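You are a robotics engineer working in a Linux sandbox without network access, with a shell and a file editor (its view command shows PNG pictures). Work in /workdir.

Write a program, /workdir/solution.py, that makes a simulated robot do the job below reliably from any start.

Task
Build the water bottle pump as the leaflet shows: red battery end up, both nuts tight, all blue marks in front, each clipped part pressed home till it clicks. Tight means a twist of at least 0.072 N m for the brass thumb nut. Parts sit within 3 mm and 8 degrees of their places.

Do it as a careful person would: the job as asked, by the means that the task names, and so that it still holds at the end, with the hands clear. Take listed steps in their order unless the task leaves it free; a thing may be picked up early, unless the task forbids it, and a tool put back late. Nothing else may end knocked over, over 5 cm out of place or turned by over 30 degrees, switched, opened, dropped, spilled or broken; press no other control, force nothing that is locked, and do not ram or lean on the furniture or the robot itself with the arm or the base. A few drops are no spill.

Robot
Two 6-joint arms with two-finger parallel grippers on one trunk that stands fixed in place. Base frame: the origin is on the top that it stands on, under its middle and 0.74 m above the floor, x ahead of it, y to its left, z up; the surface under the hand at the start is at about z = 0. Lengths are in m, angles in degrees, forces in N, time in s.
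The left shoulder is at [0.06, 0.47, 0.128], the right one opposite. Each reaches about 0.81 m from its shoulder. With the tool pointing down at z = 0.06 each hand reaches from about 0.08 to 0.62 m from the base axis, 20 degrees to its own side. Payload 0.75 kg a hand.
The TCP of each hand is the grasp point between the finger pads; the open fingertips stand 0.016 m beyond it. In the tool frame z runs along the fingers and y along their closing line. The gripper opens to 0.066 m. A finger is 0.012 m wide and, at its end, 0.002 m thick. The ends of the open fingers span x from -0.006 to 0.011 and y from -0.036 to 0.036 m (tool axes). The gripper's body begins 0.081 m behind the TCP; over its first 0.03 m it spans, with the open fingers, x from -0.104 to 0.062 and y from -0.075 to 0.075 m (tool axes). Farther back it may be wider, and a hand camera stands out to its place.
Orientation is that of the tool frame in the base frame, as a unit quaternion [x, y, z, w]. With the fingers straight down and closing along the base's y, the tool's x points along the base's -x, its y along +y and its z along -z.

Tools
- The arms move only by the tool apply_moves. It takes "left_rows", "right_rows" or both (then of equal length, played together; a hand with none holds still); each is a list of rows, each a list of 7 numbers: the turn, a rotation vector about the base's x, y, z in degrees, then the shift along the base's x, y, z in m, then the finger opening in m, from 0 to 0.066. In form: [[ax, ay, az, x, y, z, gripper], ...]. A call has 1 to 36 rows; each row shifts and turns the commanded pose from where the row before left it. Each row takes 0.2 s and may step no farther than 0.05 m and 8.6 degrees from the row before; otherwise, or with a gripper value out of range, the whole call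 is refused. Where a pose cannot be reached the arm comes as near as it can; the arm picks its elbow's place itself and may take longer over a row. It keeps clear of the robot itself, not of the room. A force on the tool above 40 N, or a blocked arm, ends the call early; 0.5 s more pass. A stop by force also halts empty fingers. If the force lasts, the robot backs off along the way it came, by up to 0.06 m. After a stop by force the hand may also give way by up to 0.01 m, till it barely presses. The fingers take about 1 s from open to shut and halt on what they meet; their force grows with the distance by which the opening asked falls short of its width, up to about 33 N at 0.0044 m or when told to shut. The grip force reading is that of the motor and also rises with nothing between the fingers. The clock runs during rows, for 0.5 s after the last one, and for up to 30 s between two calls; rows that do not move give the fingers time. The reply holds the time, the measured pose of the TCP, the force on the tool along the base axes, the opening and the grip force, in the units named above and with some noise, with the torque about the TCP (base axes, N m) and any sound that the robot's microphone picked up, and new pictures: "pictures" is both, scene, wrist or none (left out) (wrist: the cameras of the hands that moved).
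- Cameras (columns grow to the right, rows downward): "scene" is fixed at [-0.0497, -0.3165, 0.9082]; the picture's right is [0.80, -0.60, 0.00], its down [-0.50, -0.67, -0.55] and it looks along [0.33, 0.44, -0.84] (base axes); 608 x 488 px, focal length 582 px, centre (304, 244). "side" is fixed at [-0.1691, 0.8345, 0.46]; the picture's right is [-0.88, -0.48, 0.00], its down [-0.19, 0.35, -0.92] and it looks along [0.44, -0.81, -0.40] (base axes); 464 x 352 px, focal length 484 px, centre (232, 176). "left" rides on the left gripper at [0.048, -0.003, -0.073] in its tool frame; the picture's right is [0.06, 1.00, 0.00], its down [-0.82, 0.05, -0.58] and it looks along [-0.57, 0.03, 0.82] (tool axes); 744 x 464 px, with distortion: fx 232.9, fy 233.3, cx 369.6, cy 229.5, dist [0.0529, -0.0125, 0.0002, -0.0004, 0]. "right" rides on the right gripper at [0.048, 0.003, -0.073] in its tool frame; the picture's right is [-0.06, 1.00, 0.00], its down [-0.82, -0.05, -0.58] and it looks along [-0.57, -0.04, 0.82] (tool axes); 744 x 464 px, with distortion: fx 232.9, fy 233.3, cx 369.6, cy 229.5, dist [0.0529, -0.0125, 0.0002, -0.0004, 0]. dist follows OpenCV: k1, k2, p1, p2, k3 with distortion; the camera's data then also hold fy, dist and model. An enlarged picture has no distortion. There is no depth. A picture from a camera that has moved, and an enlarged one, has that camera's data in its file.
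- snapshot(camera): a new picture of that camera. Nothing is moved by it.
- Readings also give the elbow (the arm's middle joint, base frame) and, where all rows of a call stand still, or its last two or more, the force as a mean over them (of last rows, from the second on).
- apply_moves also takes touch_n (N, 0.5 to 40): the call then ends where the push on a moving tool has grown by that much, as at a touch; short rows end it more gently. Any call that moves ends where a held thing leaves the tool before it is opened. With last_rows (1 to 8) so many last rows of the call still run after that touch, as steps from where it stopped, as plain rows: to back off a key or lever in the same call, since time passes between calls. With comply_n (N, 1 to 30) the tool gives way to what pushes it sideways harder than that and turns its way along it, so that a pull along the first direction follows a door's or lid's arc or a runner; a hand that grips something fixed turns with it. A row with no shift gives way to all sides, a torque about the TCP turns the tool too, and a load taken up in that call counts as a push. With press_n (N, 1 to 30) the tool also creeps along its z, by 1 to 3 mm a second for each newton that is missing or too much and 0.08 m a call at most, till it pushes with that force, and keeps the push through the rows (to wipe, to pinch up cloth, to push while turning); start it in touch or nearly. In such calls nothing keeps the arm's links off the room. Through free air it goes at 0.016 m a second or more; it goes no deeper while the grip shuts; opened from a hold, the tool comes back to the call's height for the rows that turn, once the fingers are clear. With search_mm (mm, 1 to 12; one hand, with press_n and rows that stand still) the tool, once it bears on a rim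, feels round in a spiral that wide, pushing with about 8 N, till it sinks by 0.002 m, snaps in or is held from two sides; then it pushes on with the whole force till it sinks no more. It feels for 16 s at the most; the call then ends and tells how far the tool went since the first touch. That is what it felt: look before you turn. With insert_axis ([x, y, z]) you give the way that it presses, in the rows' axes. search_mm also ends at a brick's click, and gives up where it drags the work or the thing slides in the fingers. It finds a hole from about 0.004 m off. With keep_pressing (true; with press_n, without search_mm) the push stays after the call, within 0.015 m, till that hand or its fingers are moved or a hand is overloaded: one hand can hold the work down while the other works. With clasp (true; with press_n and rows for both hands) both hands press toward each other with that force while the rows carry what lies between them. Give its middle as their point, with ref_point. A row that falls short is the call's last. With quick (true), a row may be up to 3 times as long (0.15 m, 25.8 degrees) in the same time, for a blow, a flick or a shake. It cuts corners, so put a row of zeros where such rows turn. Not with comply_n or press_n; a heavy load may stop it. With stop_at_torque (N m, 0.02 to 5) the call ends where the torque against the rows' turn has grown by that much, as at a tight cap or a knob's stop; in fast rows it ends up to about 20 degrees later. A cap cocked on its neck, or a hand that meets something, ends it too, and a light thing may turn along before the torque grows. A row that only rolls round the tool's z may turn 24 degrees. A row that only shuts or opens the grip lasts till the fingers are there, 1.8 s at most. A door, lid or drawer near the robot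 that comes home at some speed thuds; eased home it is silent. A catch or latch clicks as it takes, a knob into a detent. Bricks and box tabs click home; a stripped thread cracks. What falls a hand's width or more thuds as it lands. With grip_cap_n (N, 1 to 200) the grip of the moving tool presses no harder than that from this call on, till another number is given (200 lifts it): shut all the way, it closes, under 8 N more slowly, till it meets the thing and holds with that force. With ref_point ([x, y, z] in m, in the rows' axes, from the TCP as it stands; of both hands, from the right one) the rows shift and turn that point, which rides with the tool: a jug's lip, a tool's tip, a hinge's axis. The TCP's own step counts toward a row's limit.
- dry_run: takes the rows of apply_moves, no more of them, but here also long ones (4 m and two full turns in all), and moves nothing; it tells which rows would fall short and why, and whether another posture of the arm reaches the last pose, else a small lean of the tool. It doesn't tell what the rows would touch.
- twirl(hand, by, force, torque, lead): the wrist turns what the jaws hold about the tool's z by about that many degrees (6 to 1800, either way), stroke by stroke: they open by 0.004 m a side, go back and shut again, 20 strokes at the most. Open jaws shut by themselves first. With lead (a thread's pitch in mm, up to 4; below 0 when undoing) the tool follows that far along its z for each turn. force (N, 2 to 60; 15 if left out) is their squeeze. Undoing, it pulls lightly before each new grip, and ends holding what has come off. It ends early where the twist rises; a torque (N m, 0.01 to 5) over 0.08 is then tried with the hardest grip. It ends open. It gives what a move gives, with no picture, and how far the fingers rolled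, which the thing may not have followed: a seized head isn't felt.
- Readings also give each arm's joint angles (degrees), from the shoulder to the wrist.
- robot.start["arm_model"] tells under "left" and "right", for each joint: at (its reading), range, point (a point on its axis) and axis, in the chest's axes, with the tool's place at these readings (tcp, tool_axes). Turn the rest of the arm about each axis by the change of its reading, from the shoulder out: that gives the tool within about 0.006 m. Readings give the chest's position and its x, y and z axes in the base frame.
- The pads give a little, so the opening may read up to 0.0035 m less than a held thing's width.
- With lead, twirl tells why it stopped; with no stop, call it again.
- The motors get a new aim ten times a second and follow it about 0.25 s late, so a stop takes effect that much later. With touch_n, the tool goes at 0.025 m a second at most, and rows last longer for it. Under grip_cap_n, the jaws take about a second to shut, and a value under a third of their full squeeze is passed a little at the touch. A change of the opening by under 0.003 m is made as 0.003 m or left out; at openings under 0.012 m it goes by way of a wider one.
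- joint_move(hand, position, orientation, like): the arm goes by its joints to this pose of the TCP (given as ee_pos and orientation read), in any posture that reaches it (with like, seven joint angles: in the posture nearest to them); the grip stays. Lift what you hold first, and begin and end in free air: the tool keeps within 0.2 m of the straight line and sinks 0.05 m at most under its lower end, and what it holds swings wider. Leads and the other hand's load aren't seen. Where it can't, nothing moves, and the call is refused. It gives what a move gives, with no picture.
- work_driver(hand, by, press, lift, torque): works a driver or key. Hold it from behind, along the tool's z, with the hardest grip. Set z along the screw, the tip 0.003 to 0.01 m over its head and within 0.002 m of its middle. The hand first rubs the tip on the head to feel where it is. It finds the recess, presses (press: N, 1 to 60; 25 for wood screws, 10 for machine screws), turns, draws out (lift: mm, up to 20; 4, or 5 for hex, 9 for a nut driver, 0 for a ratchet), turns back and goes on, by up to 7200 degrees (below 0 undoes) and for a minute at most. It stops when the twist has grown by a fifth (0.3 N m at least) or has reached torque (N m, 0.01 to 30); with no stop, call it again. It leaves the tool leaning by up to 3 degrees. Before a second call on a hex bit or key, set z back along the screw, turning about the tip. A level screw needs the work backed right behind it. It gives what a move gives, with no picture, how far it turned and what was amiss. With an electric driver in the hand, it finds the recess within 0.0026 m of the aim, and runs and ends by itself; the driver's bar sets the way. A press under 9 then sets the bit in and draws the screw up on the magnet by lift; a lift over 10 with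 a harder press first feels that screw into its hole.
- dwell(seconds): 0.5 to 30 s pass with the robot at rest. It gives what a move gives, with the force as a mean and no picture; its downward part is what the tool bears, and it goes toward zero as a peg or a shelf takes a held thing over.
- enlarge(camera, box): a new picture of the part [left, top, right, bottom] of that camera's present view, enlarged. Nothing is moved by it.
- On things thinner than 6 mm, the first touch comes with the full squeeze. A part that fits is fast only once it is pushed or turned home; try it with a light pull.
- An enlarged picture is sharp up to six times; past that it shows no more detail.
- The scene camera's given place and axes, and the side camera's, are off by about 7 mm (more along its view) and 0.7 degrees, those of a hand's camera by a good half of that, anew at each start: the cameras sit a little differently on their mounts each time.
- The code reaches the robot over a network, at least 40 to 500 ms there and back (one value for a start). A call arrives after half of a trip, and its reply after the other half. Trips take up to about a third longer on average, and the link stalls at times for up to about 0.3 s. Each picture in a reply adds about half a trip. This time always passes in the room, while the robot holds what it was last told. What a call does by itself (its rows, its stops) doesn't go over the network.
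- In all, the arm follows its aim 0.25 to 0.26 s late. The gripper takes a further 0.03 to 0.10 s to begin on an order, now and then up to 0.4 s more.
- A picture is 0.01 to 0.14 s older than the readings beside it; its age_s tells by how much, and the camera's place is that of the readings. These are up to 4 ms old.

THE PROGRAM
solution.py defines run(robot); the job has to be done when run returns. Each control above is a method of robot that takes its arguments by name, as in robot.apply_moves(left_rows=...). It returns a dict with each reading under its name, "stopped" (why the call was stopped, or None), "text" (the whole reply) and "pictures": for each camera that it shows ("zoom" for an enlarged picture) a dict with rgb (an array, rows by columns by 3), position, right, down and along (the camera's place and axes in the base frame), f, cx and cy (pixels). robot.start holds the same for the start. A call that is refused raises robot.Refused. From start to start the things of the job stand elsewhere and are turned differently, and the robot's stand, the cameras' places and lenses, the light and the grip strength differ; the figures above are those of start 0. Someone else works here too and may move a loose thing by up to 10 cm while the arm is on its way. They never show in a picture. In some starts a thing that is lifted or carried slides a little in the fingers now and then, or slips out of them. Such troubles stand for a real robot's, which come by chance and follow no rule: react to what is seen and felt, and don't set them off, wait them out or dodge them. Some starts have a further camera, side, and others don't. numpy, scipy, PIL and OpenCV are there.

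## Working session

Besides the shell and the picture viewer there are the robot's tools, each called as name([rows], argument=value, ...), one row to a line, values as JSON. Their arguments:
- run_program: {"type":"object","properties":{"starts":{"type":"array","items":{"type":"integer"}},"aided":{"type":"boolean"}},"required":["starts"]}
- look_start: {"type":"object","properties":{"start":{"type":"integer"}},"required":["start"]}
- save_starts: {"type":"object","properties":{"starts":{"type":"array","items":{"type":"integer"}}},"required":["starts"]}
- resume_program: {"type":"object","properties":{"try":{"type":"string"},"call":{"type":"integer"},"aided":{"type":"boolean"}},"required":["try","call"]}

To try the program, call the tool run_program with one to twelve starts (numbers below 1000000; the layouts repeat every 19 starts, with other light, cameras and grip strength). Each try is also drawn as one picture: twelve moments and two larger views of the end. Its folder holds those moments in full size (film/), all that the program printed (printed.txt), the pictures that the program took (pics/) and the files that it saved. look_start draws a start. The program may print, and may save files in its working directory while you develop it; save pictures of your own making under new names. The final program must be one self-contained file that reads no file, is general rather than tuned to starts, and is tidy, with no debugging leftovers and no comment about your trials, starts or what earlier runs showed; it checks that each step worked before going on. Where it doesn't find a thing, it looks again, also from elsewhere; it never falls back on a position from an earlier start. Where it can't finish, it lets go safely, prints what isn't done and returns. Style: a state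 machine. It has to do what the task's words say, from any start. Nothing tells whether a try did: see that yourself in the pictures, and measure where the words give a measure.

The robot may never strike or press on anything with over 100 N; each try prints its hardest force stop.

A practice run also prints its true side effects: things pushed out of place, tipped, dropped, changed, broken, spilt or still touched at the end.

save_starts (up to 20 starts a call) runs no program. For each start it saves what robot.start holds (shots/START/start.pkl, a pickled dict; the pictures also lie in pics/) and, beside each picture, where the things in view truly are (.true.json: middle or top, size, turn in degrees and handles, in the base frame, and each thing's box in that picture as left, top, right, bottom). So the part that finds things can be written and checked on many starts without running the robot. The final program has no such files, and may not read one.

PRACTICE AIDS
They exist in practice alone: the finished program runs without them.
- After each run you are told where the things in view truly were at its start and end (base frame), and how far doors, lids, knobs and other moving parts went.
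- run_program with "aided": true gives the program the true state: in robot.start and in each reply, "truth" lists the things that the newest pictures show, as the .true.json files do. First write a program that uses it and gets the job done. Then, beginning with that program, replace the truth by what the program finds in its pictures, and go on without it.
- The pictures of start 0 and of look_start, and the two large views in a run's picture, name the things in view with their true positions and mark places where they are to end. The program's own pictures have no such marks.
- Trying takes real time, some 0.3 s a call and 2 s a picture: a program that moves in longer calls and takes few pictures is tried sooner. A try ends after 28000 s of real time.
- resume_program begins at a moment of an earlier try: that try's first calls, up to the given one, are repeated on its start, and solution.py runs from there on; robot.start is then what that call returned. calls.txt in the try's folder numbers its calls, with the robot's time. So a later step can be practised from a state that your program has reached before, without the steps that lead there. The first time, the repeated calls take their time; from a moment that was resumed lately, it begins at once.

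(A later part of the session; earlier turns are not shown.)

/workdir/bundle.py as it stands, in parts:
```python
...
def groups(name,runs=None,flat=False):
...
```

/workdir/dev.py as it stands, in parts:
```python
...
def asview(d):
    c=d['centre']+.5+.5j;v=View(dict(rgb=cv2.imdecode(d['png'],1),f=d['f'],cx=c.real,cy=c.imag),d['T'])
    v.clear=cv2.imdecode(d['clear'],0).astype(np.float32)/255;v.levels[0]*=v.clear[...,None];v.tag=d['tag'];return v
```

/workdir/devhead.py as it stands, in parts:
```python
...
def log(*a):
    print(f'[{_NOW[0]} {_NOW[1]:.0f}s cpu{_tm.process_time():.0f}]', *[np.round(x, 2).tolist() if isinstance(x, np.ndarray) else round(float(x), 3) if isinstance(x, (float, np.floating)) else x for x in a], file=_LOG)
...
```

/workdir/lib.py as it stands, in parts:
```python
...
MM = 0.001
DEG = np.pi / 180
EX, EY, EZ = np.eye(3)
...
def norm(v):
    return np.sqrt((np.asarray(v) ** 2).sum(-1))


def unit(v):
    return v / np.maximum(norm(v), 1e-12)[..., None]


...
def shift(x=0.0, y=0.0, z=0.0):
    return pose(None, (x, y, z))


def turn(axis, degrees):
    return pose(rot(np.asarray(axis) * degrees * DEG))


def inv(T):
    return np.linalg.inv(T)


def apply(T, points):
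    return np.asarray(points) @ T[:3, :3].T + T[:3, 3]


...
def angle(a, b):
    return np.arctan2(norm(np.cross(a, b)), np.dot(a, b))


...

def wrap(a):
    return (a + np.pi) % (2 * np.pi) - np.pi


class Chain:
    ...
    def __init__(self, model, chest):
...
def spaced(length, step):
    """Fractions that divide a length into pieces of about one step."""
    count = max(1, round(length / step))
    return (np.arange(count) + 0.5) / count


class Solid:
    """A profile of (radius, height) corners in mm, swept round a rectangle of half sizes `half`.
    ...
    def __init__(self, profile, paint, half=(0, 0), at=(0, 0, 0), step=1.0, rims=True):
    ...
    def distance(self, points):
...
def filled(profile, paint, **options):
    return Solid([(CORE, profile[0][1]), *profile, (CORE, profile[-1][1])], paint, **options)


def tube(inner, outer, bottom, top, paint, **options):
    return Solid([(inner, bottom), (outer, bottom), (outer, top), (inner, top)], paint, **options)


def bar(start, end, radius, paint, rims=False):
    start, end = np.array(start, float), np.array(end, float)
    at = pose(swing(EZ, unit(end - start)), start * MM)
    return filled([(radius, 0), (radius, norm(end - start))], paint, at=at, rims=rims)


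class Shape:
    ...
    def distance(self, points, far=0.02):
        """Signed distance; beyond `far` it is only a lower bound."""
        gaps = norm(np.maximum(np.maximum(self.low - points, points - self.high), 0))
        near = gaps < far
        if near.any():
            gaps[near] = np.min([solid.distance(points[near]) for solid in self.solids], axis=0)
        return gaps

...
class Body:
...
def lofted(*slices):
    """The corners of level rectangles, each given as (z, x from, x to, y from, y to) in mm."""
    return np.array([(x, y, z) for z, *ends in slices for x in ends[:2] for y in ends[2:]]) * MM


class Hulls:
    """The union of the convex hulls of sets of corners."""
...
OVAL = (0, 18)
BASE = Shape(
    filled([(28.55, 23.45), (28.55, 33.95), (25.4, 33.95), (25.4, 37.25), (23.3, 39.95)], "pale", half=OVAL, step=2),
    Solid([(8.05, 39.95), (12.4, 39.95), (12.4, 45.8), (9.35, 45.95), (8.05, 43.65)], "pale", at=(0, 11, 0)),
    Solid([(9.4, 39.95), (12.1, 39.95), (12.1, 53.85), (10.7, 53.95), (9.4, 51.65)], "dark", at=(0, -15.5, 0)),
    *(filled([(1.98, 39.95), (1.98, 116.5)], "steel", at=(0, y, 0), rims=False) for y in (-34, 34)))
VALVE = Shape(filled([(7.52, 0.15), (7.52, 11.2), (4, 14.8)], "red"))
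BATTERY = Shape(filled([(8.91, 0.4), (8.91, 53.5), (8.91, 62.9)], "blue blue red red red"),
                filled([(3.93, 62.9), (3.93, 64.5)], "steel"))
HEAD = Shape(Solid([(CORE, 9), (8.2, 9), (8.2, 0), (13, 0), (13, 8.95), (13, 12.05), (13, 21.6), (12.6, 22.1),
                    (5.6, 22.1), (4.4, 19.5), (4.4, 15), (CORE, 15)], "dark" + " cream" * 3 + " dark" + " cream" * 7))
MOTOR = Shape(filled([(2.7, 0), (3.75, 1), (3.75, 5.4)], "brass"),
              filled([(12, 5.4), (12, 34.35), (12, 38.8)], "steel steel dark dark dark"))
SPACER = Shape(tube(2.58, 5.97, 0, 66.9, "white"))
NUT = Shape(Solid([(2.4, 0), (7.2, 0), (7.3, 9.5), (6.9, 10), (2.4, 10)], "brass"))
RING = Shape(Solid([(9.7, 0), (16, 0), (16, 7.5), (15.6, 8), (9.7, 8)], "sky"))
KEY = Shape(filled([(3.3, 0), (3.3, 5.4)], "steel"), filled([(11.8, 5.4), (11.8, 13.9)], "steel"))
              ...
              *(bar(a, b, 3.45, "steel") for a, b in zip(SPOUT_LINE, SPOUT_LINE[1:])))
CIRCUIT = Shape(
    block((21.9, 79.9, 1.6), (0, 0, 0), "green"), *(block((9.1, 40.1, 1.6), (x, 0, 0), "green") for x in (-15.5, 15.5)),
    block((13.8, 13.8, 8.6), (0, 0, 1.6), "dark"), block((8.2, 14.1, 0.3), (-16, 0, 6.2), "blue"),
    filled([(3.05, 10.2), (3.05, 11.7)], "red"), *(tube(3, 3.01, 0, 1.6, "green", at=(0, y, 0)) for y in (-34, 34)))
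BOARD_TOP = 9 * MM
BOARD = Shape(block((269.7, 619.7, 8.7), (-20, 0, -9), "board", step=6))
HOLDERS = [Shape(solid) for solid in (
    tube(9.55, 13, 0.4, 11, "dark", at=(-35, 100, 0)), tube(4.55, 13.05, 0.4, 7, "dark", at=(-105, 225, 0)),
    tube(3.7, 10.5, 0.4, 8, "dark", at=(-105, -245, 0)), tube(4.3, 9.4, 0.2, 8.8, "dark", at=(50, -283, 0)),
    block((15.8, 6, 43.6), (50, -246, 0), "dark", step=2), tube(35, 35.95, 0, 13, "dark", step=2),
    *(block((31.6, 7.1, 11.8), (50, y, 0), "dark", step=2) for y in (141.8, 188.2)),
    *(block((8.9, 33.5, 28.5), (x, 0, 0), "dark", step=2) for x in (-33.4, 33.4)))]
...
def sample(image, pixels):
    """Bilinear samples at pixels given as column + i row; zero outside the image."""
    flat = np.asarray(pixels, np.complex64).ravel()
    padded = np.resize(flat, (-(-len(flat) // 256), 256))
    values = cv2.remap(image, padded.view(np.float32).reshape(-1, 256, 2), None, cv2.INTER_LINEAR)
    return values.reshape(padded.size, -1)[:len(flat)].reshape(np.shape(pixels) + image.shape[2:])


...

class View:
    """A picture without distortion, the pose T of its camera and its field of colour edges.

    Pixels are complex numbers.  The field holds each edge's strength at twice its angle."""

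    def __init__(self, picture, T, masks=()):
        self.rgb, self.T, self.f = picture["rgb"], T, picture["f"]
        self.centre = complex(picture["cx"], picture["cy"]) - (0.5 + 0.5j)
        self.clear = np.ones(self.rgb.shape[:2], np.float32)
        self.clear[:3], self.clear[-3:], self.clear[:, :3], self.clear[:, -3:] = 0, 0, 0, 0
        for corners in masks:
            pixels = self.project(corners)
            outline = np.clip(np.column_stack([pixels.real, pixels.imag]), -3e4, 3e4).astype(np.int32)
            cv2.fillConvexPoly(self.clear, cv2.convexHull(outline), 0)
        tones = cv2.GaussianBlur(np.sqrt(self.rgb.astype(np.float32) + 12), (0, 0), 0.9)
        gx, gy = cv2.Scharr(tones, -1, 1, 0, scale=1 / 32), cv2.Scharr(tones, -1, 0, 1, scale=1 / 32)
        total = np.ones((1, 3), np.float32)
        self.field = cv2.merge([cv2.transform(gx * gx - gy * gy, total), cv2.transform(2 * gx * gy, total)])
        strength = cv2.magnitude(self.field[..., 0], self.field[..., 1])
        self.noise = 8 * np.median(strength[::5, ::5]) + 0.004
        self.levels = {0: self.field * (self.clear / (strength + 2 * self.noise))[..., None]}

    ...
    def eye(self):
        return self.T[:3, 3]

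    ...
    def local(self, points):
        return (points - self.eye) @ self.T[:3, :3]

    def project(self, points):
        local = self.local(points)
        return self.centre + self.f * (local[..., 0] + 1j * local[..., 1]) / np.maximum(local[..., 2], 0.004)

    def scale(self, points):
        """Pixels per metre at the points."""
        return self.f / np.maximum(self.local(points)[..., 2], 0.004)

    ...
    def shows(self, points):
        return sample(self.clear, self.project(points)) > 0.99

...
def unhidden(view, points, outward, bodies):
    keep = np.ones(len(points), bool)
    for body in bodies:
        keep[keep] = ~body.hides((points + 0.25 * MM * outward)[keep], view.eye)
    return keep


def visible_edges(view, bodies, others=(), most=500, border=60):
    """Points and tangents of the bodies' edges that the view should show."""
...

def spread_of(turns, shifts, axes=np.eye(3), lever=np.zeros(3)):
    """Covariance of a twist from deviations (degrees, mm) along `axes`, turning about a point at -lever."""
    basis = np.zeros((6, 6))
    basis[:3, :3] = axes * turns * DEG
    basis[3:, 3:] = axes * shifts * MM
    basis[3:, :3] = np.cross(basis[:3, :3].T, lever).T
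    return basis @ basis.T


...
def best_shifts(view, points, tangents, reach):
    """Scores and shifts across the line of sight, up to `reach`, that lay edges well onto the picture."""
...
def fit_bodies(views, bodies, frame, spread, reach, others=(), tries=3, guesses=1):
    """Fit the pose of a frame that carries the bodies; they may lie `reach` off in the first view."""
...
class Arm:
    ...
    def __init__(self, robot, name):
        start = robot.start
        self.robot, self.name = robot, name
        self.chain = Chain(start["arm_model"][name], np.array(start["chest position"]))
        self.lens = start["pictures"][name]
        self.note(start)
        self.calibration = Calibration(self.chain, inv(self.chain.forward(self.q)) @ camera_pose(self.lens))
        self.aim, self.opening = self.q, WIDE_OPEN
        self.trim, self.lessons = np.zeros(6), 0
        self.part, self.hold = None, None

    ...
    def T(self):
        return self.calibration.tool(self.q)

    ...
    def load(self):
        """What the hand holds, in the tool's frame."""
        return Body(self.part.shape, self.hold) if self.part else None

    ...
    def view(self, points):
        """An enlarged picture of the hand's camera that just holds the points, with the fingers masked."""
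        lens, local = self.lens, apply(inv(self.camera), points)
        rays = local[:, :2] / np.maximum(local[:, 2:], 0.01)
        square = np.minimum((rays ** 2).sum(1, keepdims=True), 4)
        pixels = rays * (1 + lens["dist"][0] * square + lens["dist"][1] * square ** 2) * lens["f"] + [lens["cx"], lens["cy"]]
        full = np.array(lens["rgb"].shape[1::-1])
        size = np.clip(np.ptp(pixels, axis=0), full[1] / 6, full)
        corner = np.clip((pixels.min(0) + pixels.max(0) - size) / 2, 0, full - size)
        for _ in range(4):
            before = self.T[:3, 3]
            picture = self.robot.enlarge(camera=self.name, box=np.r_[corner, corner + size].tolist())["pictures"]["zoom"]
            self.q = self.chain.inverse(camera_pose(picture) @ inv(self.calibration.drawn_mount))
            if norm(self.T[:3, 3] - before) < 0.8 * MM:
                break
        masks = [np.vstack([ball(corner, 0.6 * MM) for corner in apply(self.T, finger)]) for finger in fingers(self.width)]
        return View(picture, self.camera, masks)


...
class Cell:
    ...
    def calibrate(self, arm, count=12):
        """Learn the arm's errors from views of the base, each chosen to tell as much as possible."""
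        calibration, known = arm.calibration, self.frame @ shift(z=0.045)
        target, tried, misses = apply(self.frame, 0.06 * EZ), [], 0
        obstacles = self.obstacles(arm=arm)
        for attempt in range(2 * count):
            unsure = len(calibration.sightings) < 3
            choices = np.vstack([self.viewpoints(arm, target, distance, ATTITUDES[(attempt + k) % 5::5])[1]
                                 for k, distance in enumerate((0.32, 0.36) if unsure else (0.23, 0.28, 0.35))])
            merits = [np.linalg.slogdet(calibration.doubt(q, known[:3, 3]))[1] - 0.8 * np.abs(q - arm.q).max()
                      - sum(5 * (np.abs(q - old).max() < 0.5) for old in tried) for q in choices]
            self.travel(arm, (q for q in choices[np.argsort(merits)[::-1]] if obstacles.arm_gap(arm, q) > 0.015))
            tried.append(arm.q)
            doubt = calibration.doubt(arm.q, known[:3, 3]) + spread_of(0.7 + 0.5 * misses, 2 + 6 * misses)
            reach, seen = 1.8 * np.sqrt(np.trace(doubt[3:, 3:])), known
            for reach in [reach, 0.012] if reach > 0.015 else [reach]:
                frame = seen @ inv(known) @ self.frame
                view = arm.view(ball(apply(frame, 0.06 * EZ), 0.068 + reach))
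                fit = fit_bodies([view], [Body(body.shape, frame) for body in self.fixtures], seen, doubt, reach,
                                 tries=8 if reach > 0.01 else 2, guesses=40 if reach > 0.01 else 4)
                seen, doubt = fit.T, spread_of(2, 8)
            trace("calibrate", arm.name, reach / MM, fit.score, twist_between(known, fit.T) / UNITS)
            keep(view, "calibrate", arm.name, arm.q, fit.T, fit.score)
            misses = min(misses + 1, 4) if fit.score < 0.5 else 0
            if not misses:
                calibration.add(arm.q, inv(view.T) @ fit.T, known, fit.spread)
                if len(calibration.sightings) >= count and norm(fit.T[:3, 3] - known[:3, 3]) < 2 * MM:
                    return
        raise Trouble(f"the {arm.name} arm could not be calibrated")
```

```bash
cd /workdir && python3 - <<'EOF'
s=open('src/c_parts.py').read()
a=s.index("KEY = ");b=s.index("CIRCUIT = ")
s=s[:a]+'''KEY = Shape(filled([(2.9, 0), (2.9, 5.5)], "steel"), filled([(11.75, 5.5), (11.75, 13.2), (11.2, 14)], "steel"))
SHELL = Shape(tube(26, 28.5, 0, 94.4, "dark", half=OVAL, step=2))
LID = Shape(
    filled([(25.4, 0), (25.4, 5.9), (28.5, 5.9), (28.5, 15.4), (26.05, 18)], "dark", half=OVAL, step=2),
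    Solid([(3.3, 18), (8.87, 18), (8.87, 26.3), (4.5, 26.4), (3.3, 24.8)], "white", at=(0, -16, 0)),
    Solid([(4.4, 18), (8.03, 18), (8.03, 26), (5.6, 26), (4.4, 23.8)], "steel", at=(0, 26, 0)))
SPOUT_LINE = [(0, 0, 23.9), (0, 0, 35.3), (0, 2.5, 40.1), (0, 7.1, 42.65), (0, 56.3, 48.5), (0, 60.8, 47.6),
              (0, 64.5, 44.2), (0, 70.4, 29.45)]
SPOUT = Shape(filled([(2.75, 0.1), (3.82, 1.2), (3.82, 7)], "steel"), filled([(7.33, 7), (7.33, 23.9)], "dark"),
              *(bar(a, b, 3.47, "steel") for a, b in zip(SPOUT_LINE, SPOUT_LINE[1:])))
'''+s[b:]
open('src/c_parts.py','w').write(s)
EOF
cat src/*.py > lib.py; sed -i 's/print(n.split()\[-1\],r\[3:\],tl,round(f.score,2),end=" | ")//' t4.py; python3 t4.py | cut -c1-2000; cat > t5.py <<'EOF'
from bundle import *
A=pickle.load(open('v/all.pkl','rb'));Gs=pickle.load(open('v/groups.pkl','rb'))
SH={'red valve':VALVE,'blue battery':BATTERY,'pump head':HEAD,'pump motor':MOTOR,'white spacer':SPACER,'green circuit board':CIRCUIT,'brass thumb nut':NUT,'black pump shell':SHELL,'grey pump lid':LID,'steel spout':SPOUT,'blue lamp ring':RING,'silver key':KEY}
def feat(c): l=np.log(c+8.);return np.stack([l.mean(-1),l[...,0]-l[...,1],l[...,2]-l[...,1]],-1)
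grid=np.stack(np.meshgrid(np.arange(-.15,.11,.006),np.arange(-.3,.3,.006),0),-1).reshape(-1,3)
tab=np.stack(np.meshgrid(np.arange(-.24,-.18,.006),np.arange(-.3,.2,.006),-.009),-1).reshape(-1,3)
W={};S={}
hand=lambda d:(d['run'],d['tag'][1] if d['tag'][0]=='calibrate' else d['tag'][-2])
for d in A:
    if d['tag'][0]=='part': continue
    v=asview(d);k=v.shows(grid)
    if k.sum()>50:
        w=np.median(feat(sample(v.rgb,v.project(grid[k]))),0);W.setdefault(hand(d),[]).append(w)
        k=v.shows(tab)
        if k.sum()>50: S.setdefault(('table',d['run']),[]).append(feat(sample(v.rgb,v.project(tab[k])))-w)
print()
for k in W: print(k,np.median(W[k],0),np.std(W[k],0))
for g in Gs:
    if g['score']<.35: continue
    sh=SH[g['name']];b=Body(sh,g['T'])
    for i in g['I']:
        v=asview(A[i]);P=apply(b.T,sh.points);N=sh.normals@b.T[:3,:3].T
        k=((unit(v.eye-P)*N).sum(1)>.3)&v.shows(P);k[k]=unhidden(v,P[k],N[k],[b])
        if not k.any(): continue
        c=feat(sample(v.rgb,v.project(P[k])))-np.median(W[hand(A[i])],0)
        for p in set(sh.paints[k]): S.setdefault((str(p),g['name'].split()[-1]),[]).append(c[sh.paints[k]==p])
for k in sorted(S):
    c=np.vstack(S[k]);z=(c[:,1]-c[:,2]/2)-1j*.866*c[:,2];m=np.angle(z.mean())
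    print(k,len(c),'L',np.percentile(c[:,0],[10,50,90]),'sat',np.percentile(abs(z),[10,50,90]),'hue',np.percentile(wrap(np.angle(z)-m)+m,[10,50,90]).__truediv__(DEG).round())
EOF
python3 t5.py
```

```text
shell 0 90 0.5 | shell 11 90 0.32 | shell 13 90 0.7 | shell 15 0 0.64 | shell 2 90 0.47 | shell 6 90 0.46 | battery 0 0 0.65 | battery 11 0 0.57 | battery 13 0 0.6 | battery 15 0 0.52 | battery 2 0 0.61 | battery 6 0 0.67 | ring 0 0 0.47 | ring 11 0 0.74 | ring 13 0 0.64 | ring 15 18 0.71 | ring 2 0 0.57 | ring 6 29 0.53 | nut 0 0 0.61 | nut 0 0 0.49 | nut 11 0 0.53 | nut 11 0 0.6 | nut 13 0 0.69 | nut 13 0 0.62 | nut 15 0 0.58 | nut 15 0 0.68 | nut 2 0 0.59 | nut 2 0 0.56 | nut 6 0 0.45 | nut 6 0 0.24 | board 0 0 0.6 | board 11 0 0.6 | board 13 0 0.65 | board 15 0 0.59 | board 2 0 0.53 | board 6 0 0.62 | lid 0 0 0.53 | lid 11 0 0.63 | lid 13 0 0.66 | lid 15 12 0.61 | lid 2 0 0.53 | lid 6 0 0.53 | head 0 28 0.66 | head 11 90 0.54 | head 13 0 0.68 | head 15 26 0.54 | head 2 0 0.57 | head 6 180 0.62 | motor 0 90 0.61 | motor 11 90 0.47 | motor 13 90 0.53 | motor 15 90 0.52 | motor 2 90 0.33 | motor 6 90 0.43 | valve 0 0 0.63 | valve 11 0 0.45 | valve 13 0 0.59 | valve 15 0 0.6 | valve 2 0 0.59 | valve 6 0 0.48 | key 0 0 0.43 | key 11 0 0.58 | key 13 0 0.55 | key 15 32 0.51 | key 2 0 0.27 | key 6 0 0.4 | spout 0 90 0.39 | spout 11 93 0.48 | spout 13 1 0.57 | spout 15 100 0.41 | spout 2 96 0.24 | spout 6 101 0.26 | spacer 0 0 0.53 | spacer 0 0 0.52 | spacer 11 0 0.66 | spacer 11 0 0.45 | spacer 13 0 0.65 | spacer 13 0 0.67 | spacer 15 0 0.53 | spacer 15 0 0.57 | spacer 2 0 0.52 | spacer 2 0 0.55 | spacer 6 0 0.51 | spacer 6 0 0.44 | 

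('13:0', 'right') [ 4.99 -0.04  0.05] [0.07 0.   0.  ]
('13:0', 'left') [ 4.8  -0.06  0.02] [0.08 0.   0.  ]
('13:13', 'right') [ 4.76 -0.12  0.08] [0.08 0.   0.  ]
('13:13', 'left') [4.78 0.01 0.03] [0.08 0.   0.  ]
('13:2', 'right') [ 4.79 -0.1   0.11] [0.07 0.   0.  ]
('13:2', 'left') [ 4.76 -0.12  0.11] [0.08 0.   0.  ]
('13:11', 'right') [ 4.78 -0.03  0.06] [0.05 0.01 0.01]
('13:11', 'left') [ 4.94 -0.04  0.06] [0.07 0.01 0.01]
('13:15', 'right') [ 4.92 -0.12  0.08] [0.06 0.   0.  ]
('13:15', 'left') [ 4.92 -0.12  0.1 ] [0.05 0.   0.  ]
('13:6', 'right') [ 4.75 -0.09  0.09] [0.06 0.   0.  ]
('13:6', 'left') [ 4.78 -0.13  0.12] [0.07 0.   0.  ]
('blue', 'battery') 2815 L [-1.01 -0.71 -0.23] sat [0.11 0.81 1.03] hue [-153. -149. -143.]
('blue', 'board') 192 L [-0.23 -0.1   0.1 ] sat [0.5  0.81 0.96] hue [-149. -145. -140.]
('brass', 'motor') 121 L [-1.11 -0.73 -0.15] sat [0.67 1.07 1.26] hue [44. 47. 49.]
('brass', 'nut') 1971 L [-1.23 -0.74  0.28] sat [0.62 1.11 1.27] hue [43. 47. 50.]
('cream', 'head') 3344 L [-0.6   0.13  0.46] sat [0.22 0.26 0.36] hue [37. 40. 43.]
('dark', 'board') 505 L [-2.09 -1.12 -0.12] sat [0.05 0.16 0.65] hue [  2.  37. 177.]
('dark', 'head') 300 L [-1.77 -0.98 -0.5 ] sat [0.02 0.07 0.24] hue [-132.   12.   49.]
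('dark', 'lid') 5682 L [-1.02 -0.68 -0.16] sat [0.03 0.05 0.08] hue [-128.  -53.   15.]
('dark', 'motor') 859 L [-1.5  -1.12 -0.63] sat [0.02 0.04 0.11] hue [-159.  -38.   42.]
('dark', 'shell') 7544 L [-2.02 -1.14 -0.33] sat [0.03 0.06 0.14] hue [-120.    1.   33.]
('dark', 'spout') 390 L [-1.57 -1.2  -0.53] sat [0.03 0.06 0.16] hue [-139.   -6.   31.]
('green', 'board') 4288 L [-0.89 -0.44 -0.04] sat [0.19 0.52 0.8 ] hue [112. 136. 146.]
('red', 'battery') 1323 L [-1.   -0.41 -0.07] sat [0.79 1.2  1.31] hue [2. 5. 6.]
('red', 'board') 127 L [-0.77 -0.31 -0.12] sat [0.47 1.11 1.22] hue [3. 5. 7.]
('red', 'valve') 1132 L [-1.13 -0.64 -0.3 ] sat [0.98 1.19 1.33] hue [2. 4. 6.]
('sky', 'ring') 2585 L [-0.89 -0.05  0.25] sat [0.51 0.75 0.84] hue [-164. -162. -157.]
('steel', 'battery') 342 L [-0.57 -0.01  0.73] sat [0.04 0.12 0.93] hue [-120.   21.   34.]
('steel', 'key') 1337 L [-0.79 -0.08  0.69] sat [0.03 0.09 0.41] hue [-131.   23.   32.]
('steel', 'lid') 513 L [-1.21 -0.34  0.58] sat [0.03 0.08 0.15] hue [-129.   20.   33.]
('steel', 'motor') 2980 L [-0.59 -0.28  0.46] sat [0.02 0.06 0.16] hue [-125.   20.   71.]
('steel', 'spout') 1446 L [-0.63 -0.19  0.49] sat [0.02 0.06 0.15] hue [-131.   19.   35.]
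('table', '13:0') 2605 L [-0.51 -0.46 -0.39] sat [0.41 0.47 0.5 ] hue [26. 29. 30.]
('table', '13:11') 1723 L [-0.54 -0.39 -0.31] sat [0.39 0.44 0.49] hue [26. 28. 30.]
('table', '13:13') 2911 L [-0.48 -0.39 -0.28] sat [0.4  0.48 0.52] hue [26. 29. 31.]
('table', '13:15') 2842 L [-0.7  -0.46 -0.37] sat [0.13 0.46 0.5 ] hue [21. 28. 30.]
('table', '13:2') 3054 L [-0.48 -0.41 -0.34] sat [0.39 0.45 0.48] hue [26. 28. 30.]
('table', '13:6') 3187 L [-0.5  -0.41 -0.32] sat [0.42 0.48 0.53] hue [26. 29. 31.]
('white', 'lid') 549 L [-0.36  0.27  0.56] sat [0.03 0.05 0.07] hue [-49.  -4.  10.]
('white', 'spacer') 6200 L [-0.34  0.03  0.48] sat [0.05 0.09 0.12] hue [28. 37. 48.]
```

```bash
cd /workdir && python3 - <<'EOF'
s=open('src/d_vision.py').read()
s=s.replace('''class View:
''','''# Each paint's ranges of lightness, saturation and hue, on a log scale and compared with the board.
ANY = (-999, 999)
PAINTS = {"red": (ANY, (0.5, 2), (-8, 16)), "brass": (ANY, (0.55, 2), (38, 62)), "cream": (ANY, (0.17, 0.48), (34, 52)),
          "green": (ANY, (0.16, 2), (105, 160)), "sky": (ANY, (0.3, 2), (-178, -153)), "blue": (ANY, (0.33, 2), (-157, -128)),
          "dark": ((-9, -0.4), (-1, 0.22), ANY), "white": ((-0.5, 9), (-1, 0.19), ANY), "steel": ((-1.1, 9), (-1, 0.3), ANY)}


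def log_colour(rgb):
    return np.log(rgb + np.float32(8))


def likeness(colours, paint):
    """How well log colours match a paint, from 0 to 1."""
    red, green, blue = np.moveaxis(colours, -1, 0)
    chroma = red - (green + blue) / 2 + 0.866j * (green - blue)
    result = 1.0
    for value, (low, high), ease in zip((colours.mean(-1), np.abs(chroma), np.angle(chroma, True)), PAINTS[paint], (0.3, 0.08, 5)):
        result = result * np.clip(0.5 + np.minimum(value - low, high - value) / ease, 0, 1)
    return result


class View:
''')
s=s.replace('''    def __init__(self, picture, T, masks=()):
        self.rgb, self.T, self.f = picture["rgb"], T, picture["f"]''','''    def __init__(self, picture, T, masks=(), grey=0.0):
        self.rgb, self.T, self.f, self.grey = picture["rgb"], T, picture["f"], grey''')
s=s.replace('''            pixels = self.project(corners)
            outline = np.clip(np.column_stack([pixels.real, pixels.imag]), -3e4, 3e4).astype(np.int32)
            cv2.fillConvexPoly(self.clear, cv2.convexHull(outline), 0)
''','''            cv2.fillConvexPoly(self.clear, self.outline(corners), 0)
''')
s=s.replace('''    def scale(self, points):''','''    def ray(self, pixel):
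        offset = (pixel - self.centre) / self.f
        return self.T[:3, :3] @ unit(np.array([offset.real, offset.imag, 1]))

    def outline(self, points):
        pixels = self.project(points)
        return cv2.convexHull(np.clip(np.column_stack([pixels.real, pixels.imag]), -3e4, 3e4).astype(np.int32))

    def colours(self, points):
        return log_colour(sample(self.rgb, self.project(points))) - self.grey

    def scale(self, points):''')
s=s.replace('''def spread_of(''','''def paint_match(views, body, others=()):
    """How well the faces that the views should show have their paints; small patches count for more."""
    points, normals = apply(body.T, body.shape.points), body.shape.normals @ body.T[:3, :3].T
    matches = {}
    for view in views:
        facing = np.flatnonzero(((unit(view.eye - points) * normals).sum(1) > 0.25) & view.shows(points))
        for paint in set(body.shape.paints[facing]):
            chosen = facing[body.shape.paints[facing] == paint]
            chosen = chosen[::1 + len(chosen) // 80]
            chosen = chosen[unhidden(view, points[chosen], normals[chosen], [body, *others])]
            if len(chosen):
                matches.setdefault(paint, []).extend(likeness(view.colours(points[chosen]), paint))
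    weights = [np.sqrt(len(values)) for values in matches.values()]
    return np.dot(weights, [np.mean(values) for values in matches.values()]) / max(sum(weights), 1)


def spread_of(''')
open('src/d_vision.py','w').write(s)
s=open('src/e_arm.py').read()
s=s.replace("return View(picture, self.camera, masks)","return View(picture, self.camera, masks, self.grey)").replace('''        self.lens = start["pictures"][name]''','''        self.lens, self.grey = start["pictures"][name], 0.0''')
open('src/e_arm.py','w').write(s)
s=open('src/f_cell.py').read()
s=s.replace('''                if len(calibration.sightings) >= count and norm(fit.T[:3, 3] - known[:3, 3]) < 2 * MM:
''','''                greys.extend(view.colours(floor[view.shows(floor)]))
                if len(calibration.sightings) >= count and norm(fit.T[:3, 3] - known[:3, 3]) < 2 * MM:
                    arm.grey = np.median(greys, axis=0)
''').replace('''        obstacles = self.obstacles(arm=arm)
        for attempt''','''        floor, greys = apply(self.frame, level_grid((-0.14, 0.1), (-0.16, 0.16), 0.01)), []
        obstacles = self.obstacles(arm=arm)
        for attempt''')
open('src/f_cell.py','w').write(s)
s=open('src/a_geom.py').read()
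s=s.replace('''def wrap(a):''','''def level_grid(xs, ys, step):
    return np.array([(x, y, 0) for y in np.arange(*ys, step) for x in np.arange(*xs, step)])


def wrap(a):''')
open('src/a_geom.py','w').write(s)
EOF
cat > src/c_tkinds.py <<'EOF'


@dataclass(eq=False)
class Kind:
    """A shape, the paint that gives it away (None: only its edges do) and the tilts at which it can lie."""
    shape: Shape
    cue: str
    tilts: tuple
    round: bool = True


KINDS = dict(
    valve=Kind(VALVE, "red", (0, 25, 90, 180)), battery=Kind(BATTERY, "red", (0, 90, 180)),
    head=Kind(HEAD, "cream", (0, 25, 90, 155, 180)), motor=Kind(MOTOR, None, (0, 90, 180)),
    spacer=Kind(SPACER, None, (0, 90)), circuit=Kind(CIRCUIT, "green", (0, 160), round=False),
    nut=Kind(NUT, "brass", (0, 90)), shell=Kind(SHELL, "dark", (0, -90), round=False),
    lid=Kind(LID, "dark", (0, 180), round=False), spout=Kind(SPOUT, "dark", (0, 90, -90), round=False),
    ring=Kind(RING, "sky", (0, 25, 90)), key=Kind(KEY, None, (0, 30, 90, 180)))
EOF
cat > src/g_find.py <<'EOF'


# ---------------------------------------------------------------------------
# Finding loose parts
# ---------------------------------------------------------------------------

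WORK_AREA = lofted((5, -330, 185, -480, 375))


def floor_height(frame, point):
    """The height of the board or, beside it, of the table."""
    return frame[2, 3] - BOARD_TOP * (BOARD.distance(apply(inv(frame), [point]) * [1, 1, 0])[0] > 1 * MM)


def clues(view, kind, frame, known, count):
    """Rays toward the spots that look most like the kind and that no known body explains."""
    free = np.zeros_like(view.clear)
    area = Hulls(apply(frame, np.vstack([WORK_AREA, WORK_AREA + 0.02 * EZ]))).points
    cv2.fillConvexPoly(free, view.outline(area[view.local(area)[:, 2] > 0.02]), 1)
    scale = view.f / ((frame[2, 3] - view.eye[2]) / view.ray(complex(*free.shape[::-1]) / 2)[2])
    for body in known[1:]:
        for solid in body.shape.solids:
            corners = apply(body.T @ solid.at, solid.rims[0]) if solid.rims.size else apply(body.T, solid.box)
            if view.local(corners)[:, 2].min() > 0.02:
                cv2.fillConvexPoly(free, view.outline(corners), 0)
    free = cv2.erode(free * view.clear, np.ones((3 + 2 * int(1.5 * MM * scale),) * 2))
    if kind.cue:
        marks = likeness(log_colour(cv2.blur(view.rgb, (3, 3))[::2, ::2]) - view.grey, kind.cue)
        size = np.median(np.ptp(kind.shape.points[kind.shape.paints == kind.cue], axis=0))
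    else:
        rim = apply(frame @ BOARD.solids[0].at, BOARD.solids[0].rims[0]).reshape(2, -1, 3)
        lines = [view.outline(points[view.local(points)[:, 2] > 0.02]) for points in rim]
        cv2.polylines(free, lines, True, 0, 6 + int(2 * MM * scale))
        marks, size = norm(view.levels[0][::2, ::2]) > 0.6, 0.024
    density = cv2.GaussianBlur((marks * free[::2, ::2]).astype(np.float32), (0, 0), 0.19 * size * scale)
    rays = []
    while len(rays) < count and density.max() > (0.22 if kind.cue else 25 / scale):
        row, column = np.unravel_index(density.argmax(), density.shape)
        rays.append(view.ray(2 * complex(column, row)))
        cv2.circle(density, (int(column), int(row)), int(0.45 * size * scale), 0, -1)
    return rays


def resting_poses(kind, frame, eye, ray):
    """Poses in which the kind could lie with its telling paint on the ray."""
    shape = kind.shape
    anchors = [shape.points[shape.paints == kind.cue].mean(0)] if kind.cue else [
        shape.low * EZ + t * (shape.high - shape.low) * EZ for t in spaced(shape.high[2], 0.03)]
    for tilt, anchor in itertools.product(kind.tilts, anchors):
        yaws = 1 if kind.round and tilt % 180 == 0 else int(np.clip(shape.radius / 0.0012, 12, 36))
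        for yaw in np.arange(yaws) * 360 / yaws:
            T = turn(EZ, yaw) @ turn(EY, tilt) @ shift(*-anchor)
            height, place = -apply(T, shape.hull)[:, 2].min(), frame[:3, 3]
            for _ in range(2):
                place = eye + ray * (floor_height(frame, place) + height - eye[2]) / ray[2]
            yield shift(*place) @ T


def fit_part(views, shape, T, spread, reach, others, **options):
    """Fit a part about its middle; the score tells how well both its edges and its paints match."""
    middle = shift(*shape.middle)
    fit = fit_bodies(views, [Body(shape, T)], T @ middle, spread, reach, others, **options)
    fit.T = fit.T @ inv(middle)
    fit.score *= paint_match(views, Body(shape, fit.T), others) ** 0.7
    return fit


def recognise(view, kind, frame, known, ray):
    """Fits of the kind to what the view shows along the ray, the best first."""
    shape, starts = kind.shape, []
    reach = 4 * MM + (0.45 if kind.cue in (None, "dark") else 0.25) * shape.radius
    for T in resting_poses(kind, frame, view.eye, ray):
        points, tangents = visible_edges(view, [Body(shape, T)], most=110, border=300)
        starts += [(score, shift(*(move - ray * move[2] / ray[2])) @ T)
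                   for score, move in best_shifts(view, points, tangents, reach)]
    starts = [T for _, T in sorted(starts, key=lambda start: -start[0])[:6]]
    near = [body for body in known[1:] if norm(np.cross(body.middle - view.eye, ray)) < body.shape.radius + 2 * shape.radius]
    fits = [fit_part([view], shape, T, spread_of(7, [6, 6, 3]), 0.15 * shape.radius, near, tries=2, guesses=12) for T in starts]
    return sorted(fits, key=lambda fit: -fit.score)
EOF
cat src/*.py > lib.py; cat > t5.py <<'EOF'
from bundle import *
import time
A=pickle.load(open('v/all.pkl','rb'));Gs=pickle.load(open('v/groups.pkl','rb'))
F=np.eye(4);floor=level_grid((-0.14, 0.1), (-0.16, 0.16), 0.01)
for r in sys.argv[1:]:
    grey={}
    for h in('left','right'):
        g=[]
        for d in A:
            if d['run']==r and d['tag'][:2]==('calibrate',h): v=asview(d);g.extend(v.colours(floor[v.shows(floor)]))
        grey[h]=np.median(g,0)
    V=[asview(d) for d in A if d['run']==r and d['tag'][0]=='survey']
    for v in V: v.grey=grey[v.tag[-2]]
    known=[Body(s,F) for s in(BOARD,BASE,*HOLDERS)];print(r)
    for n in 'circuit battery ring nut head valve shell lid spout motor spacer key'.split():
        k=KINDS[n];tr=[g for g in Gs if g['run']==r and n in g['name']];t=time.process_time();o=[]
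        for i,v in enumerate(V):
            for ray in clues(v,k,F,known,3):
                fs=recognise(v,k,F,known,ray)
                if not fs: continue
                f=fs[0];g=min(tr,key=lambda g:norm(g['p']-apply(f.T,k.shape.middle)));e=norm(g['p']-apply(f.T,k.shape.middle))/MM
                o.append(f'{f.score:.2f}'+(f'({e:.0f},{angle(f.T[:3,2],g["T"][:3,2])/DEG:.0f})' if e<25 else ''))
        known+=[Body(k.shape,g['T']) for g in tr]
        print(' ',n,round(time.process_time()-t,1),*o)
EOF
export OMP_NUM_THREADS=1 OPENBLAS_NUM_THREADS=1; (python3 t5.py 13:0 13:2 > v/o1 &  python3 t5.py 13:11 13:15  > v/o2; wait); cat v/o1 v/o2
```

```text
13:0
  circuit 5.1 0.52(2,1) 0.31 0.27 0.20 0.73(9,174) 0.11(21,5) 0.72(9,176) 0.54(11,171)
  battery 1.0 0.12 0.75(2,0) 0.13 0.75(2,0)
  ring 0.3 0.80(3,11)
  nut 0.8 0.60(1,2) 0.68(4,13) 0.60(1,2) 0.67(2,2) 0.68(2,0) 0.67(1,1) 0.67(1,0) 0.57(1,3) 0.53(3,8) 0.57(1,3)
  head 0.8 0.72(2,1) 0.71(4,1) 0.49(9,38)
  valve 0.5 0.82(5,178) 0.82(4,178) 0.82(4,178) 0.80(3,3)
  shell 8.2 0.43 0.30 0.12 0.16 0.83(2,0) 0.21 0.24 0.20 0.69(2,179) 0.15 0.54(2,2) 0.09 0.13(21,179) 0.24(10,92) 0.39(1,1) 0.18
  lid 8.5 0.23 0.20 0.22 0.12 0.08 0.14 0.10 0.45 0.66(1,1) 0.51(2,178) 0.51(3,178) 0.63(1,0) 0.54(6,175) 0.54(6,175) 0.07 0.34 0.07
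  spout 21.7 0.27 0.23 0.27 0.21 0.21 0.31 0.35 0.34 0.31 0.21 0.23 0.22 0.18 0.50 0.41 0.26 0.23 0.25 0.21 0.22 0.23
  motor 4.9 0.24 0.17 0.00 0.68(1,1) 0.13 0.15 0.61(2,0) 0.62(2,0) 0.09 0.43 0.30 0.34 0.24 0.21 0.14 0.34 0.10 0.11 0.30 0.29 0.30 0.20 0.23 0.16 0.19 0.32 0.18
  spacer 6.0 0.50 0.50 0.35 0.69(2,2) 0.65(1,0) 0.38 0.00 0.41 0.51 0.51 0.44 0.51 0.70(3,4) 0.69(2,3) 0.17 0.29 0.36 0.35 0.09 0.26 0.05 0.18 0.38 0.17 0.58 0.44 0.49
  key 4.6 0.36 0.35 0.36 0.35 0.35 0.36 0.29 0.31 0.40 0.49 0.43 0.34 0.28 0.26 0.26 0.41 0.08 0.23 0.73(1,4) 0.74(1,6) 0.71(2,18) 0.19 0.35 0.21 0.33 0.41 0.45
13:2
  circuit 5.6 0.42(13,177) 0.46(3,1) 0.29 0.24 0.23 0.61(9,174) 0.10(16,3) 0.61(9,174) 0.43(13,159)
  battery 0.7 0.13 0.71(2,0) 0.71(2,0)
  ring 0.9 0.79(5,15) 0.75(3,10) 0.77(3,9) 0.78(0,9)
  nut 0.9 0.68(4,13) 0.67(4,13) 0.67(4,13) 0.64(0,1) 0.65(2,1) 0.39(5,68) 0.67(2,1) 0.63(3,1) 0.52(1,3) 0.62(5,7) 0.52(1,5)
  head 2.4 0.51(5,21) 0.54(6,31) 0.61(1,1) 0.53(6,22) 0.48(3,13) 0.63(1,6) 0.54(4,9) 0.64(3,15) 0.52(1,5)
  valve 0.4 0.81(1,177) 0.81(1,177) 0.81(1,177)
  shell 7.4 0.22 0.12 0.35 0.28 0.51(3,179) 0.16 0.31(17,179) 0.16 0.08 0.14 0.13 0.15 0.47(3,179) 0.44(3,1) 0.39(12,1)
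  lid 7.3 0.12 0.13 0.14 0.18 0.11 0.17 0.19 0.56(1,1) 0.56(1,1) 0.56(1,1) 0.60(1,0) 0.54(8,174) 0.37(2,1) 0.12 0.16
  spout 22.3 0.17 0.11 0.14 0.38 0.31 0.36 0.29 0.27 0.27 0.09 0.28 0.32 0.22 0.20 0.41 0.25 0.19 0.26 0.39(3,12) 0.39(3,12) 0.34(6,13)
  motor 5.0 0.55(3,1) 0.57(3,1) 0.55(3,1) 0.54(1,1) 0.36(2,12) 0.54(1,1) 0.09 0.21 0.19 0.28 0.32 0.31 0.22 0.20 0.44 0.37 0.14 0.14 0.32 0.32 0.29 0.13 0.26 0.13 0.21 0.21 0.16
  spacer 6.6 0.54 0.54 0.54 0.61(2,3) 0.63(1,1) 0.62 0.16 0.37 0.54 0.42 0.42 0.42 0.60(1,0) 0.60(1,0) 0.08 0.29 0.24 0.27 0.14 0.29 0.04 0.31 0.35 0.31 0.50 0.51 0.00
  key 4.9 0.37 0.43 0.37 0.35 0.32 0.35 0.17 0.32 0.22 0.37 0.23 0.40 0.27 0.38 0.23 0.38 0.24 0.26 0.74(2,12) 0.76(2,11) 0.75(2,11) 0.23 0.44 0.19 0.32 0.44 0.26
13:11
  circuit 4.8 0.53(11,176) 0.26 0.20 0.18 0.79(9,176) 0.26(16,178) 0.78(9,176) 0.46(10,177)
  battery 1.2 0.12 0.76(3,1) 0.75(3,1) 0.75(2,1) 0.76(2,1)
  ring 0.5 0.87(0,5) 0.17(17,90)
  nut 0.8 0.71(5,14) 0.71(5,14) 0.71(5,14) 0.64(1,1) 0.34(4,10) 0.67(0,3) 0.66(1,2) 0.59(3,1) 0.68(4,4) 0.59(3,1)
  head 1.0 0.71(2,1) 0.75(2,1) 0.27(3,88) 0.30(10,9)
  valve 0.3 0.77(1,2) 0.62(2,8) 0.77(1,175)
  shell 4.5 0.44 0.13 0.29 0.55(1,1) 0.48 0.19 0.80(1,178) 0.24 0.15 0.14
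  lid 5.0 0.26 0.22 0.17 0.17 0.24 0.24 0.09 0.28 0.68(0,0) 0.68(0,0) 0.18(25,175)
  spout 19.3 0.30 0.24 0.19 0.19 0.27 0.23 0.34 0.30 0.29 0.27 0.29 0.28 0.57 0.35 0.45 0.59(7,2) 0.59(7,2) 0.59(7,2)
  motor 5.0 0.25 0.23 0.23 0.71(1,2) 0.13 0.12 0.50(2,1) 0.50(2,1) 0.25 0.30 0.20 0.29 0.24 0.22 0.22 0.16 0.28 0.15 0.13 0.21 0.45 0.28 0.28 0.28 0.22 0.21 0.20
  spacer 6.2 0.50 0.50 0.50 0.78(2,0) 0.37 0.73(1,0) 0.34 0.39 0.31 0.41 0.38 0.32 0.75(1,0) 0.75(1,0) 0.23 0.00 0.00 0.00 0.26 0.26 0.26 0.11 0.11 0.30 0.29 0.36 0.31
  key 4.6 0.40 0.38 0.45 0.34 0.39 0.36 0.50 0.27 0.24 0.44 0.48 0.42 0.24 0.31 0.38 0.18 0.19 0.16 0.25 0.60 0.46 0.74(4,29) 0.74(4,29) 0.74(4,29) 0.36 0.36 0.36
13:15
  circuit 5.7 0.51(2,1) 0.28(18,6) 0.25 0.25 0.22 0.63(10,170) 0.59(9,173) 0.34(13,170) 0.53(11,173)
  battery 1.4 0.74(2,1) 0.74(2,1) 0.75(2,1) 0.15 0.76(2,1) 0.76(2,1)
  ring 0.5 0.72(3,0) 0.61(1,34)
  nut 0.8 0.58(3,4) 0.57(1,1) 0.57(1,1) 0.65(1,2) 0.66(1,2) 0.67(2,0) 0.63(1,2) 0.54(1,3) 0.54(5,8) 0.54(1,4)
  head 1.3 0.65(1,1) 0.61(1,1) 0.63(1,1) 0.41(5,20) 0.67(1,1)
  valve 0.3 0.78(1,1) 0.78(1,1) 0.79(0,1)
  shell 5.7 0.43 0.11 0.32 0.48 0.42 0.11 0.09 0.60(0,0) 0.15 0.70(2,0) 0.70(2,0) 0.56(3,3)
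  lid 6.1 0.24 0.17 0.21 0.20 0.13 0.11 0.08 0.13 0.27(6,5) 0.55(1,1) 0.62(1,1) 0.44(3,173) 0.14
  spout 26.7 0.19 0.19 0.19 0.27 0.25 0.18 0.31 0.30 0.31 0.47(2,1) 0.48(2,1) 0.48(2,1) 0.49 0.41 0.26 0.20 0.20 0.22 0.19 0.28 0.36 0.37 0.23 0.48 0.44 0.48
  motor 4.8 0.60(2,0) 0.58(3,0) 0.22 0.55(0,1) 0.14 0.11 0.05 0.26 0.08 0.29 0.17 0.29 0.43(2,4) 0.47(2,3) 0.42(2,4) 0.51(1,4) 0.50(1,4) 0.20(17,105) 0.28 0.19 0.05 0.29 0.29 0.24 0.21 0.20 0.22
  spacer 6.0 0.38 0.37 0.37 0.69(1,0) 0.74(8,12) 0.46 0.19 0.40 0.08 0.54 0.47 0.44 0.72(1,0) 0.72(1,0) 0.72(1,0) 0.26 0.00 0.26 0.27 0.25 0.06 0.25 0.24 0.25 0.53 0.54 0.47
  key 4.5 0.32 0.40 0.31 0.34 0.27 0.31 0.30 0.47 0.39 0.39 0.51 0.49 0.20 0.26 0.22 0.31 0.08 0.24 0.55(1,2) 0.20 0.23 0.44(6,73) 0.41(4,36) 0.42(2,10) 0.34 0.43 0.34
```

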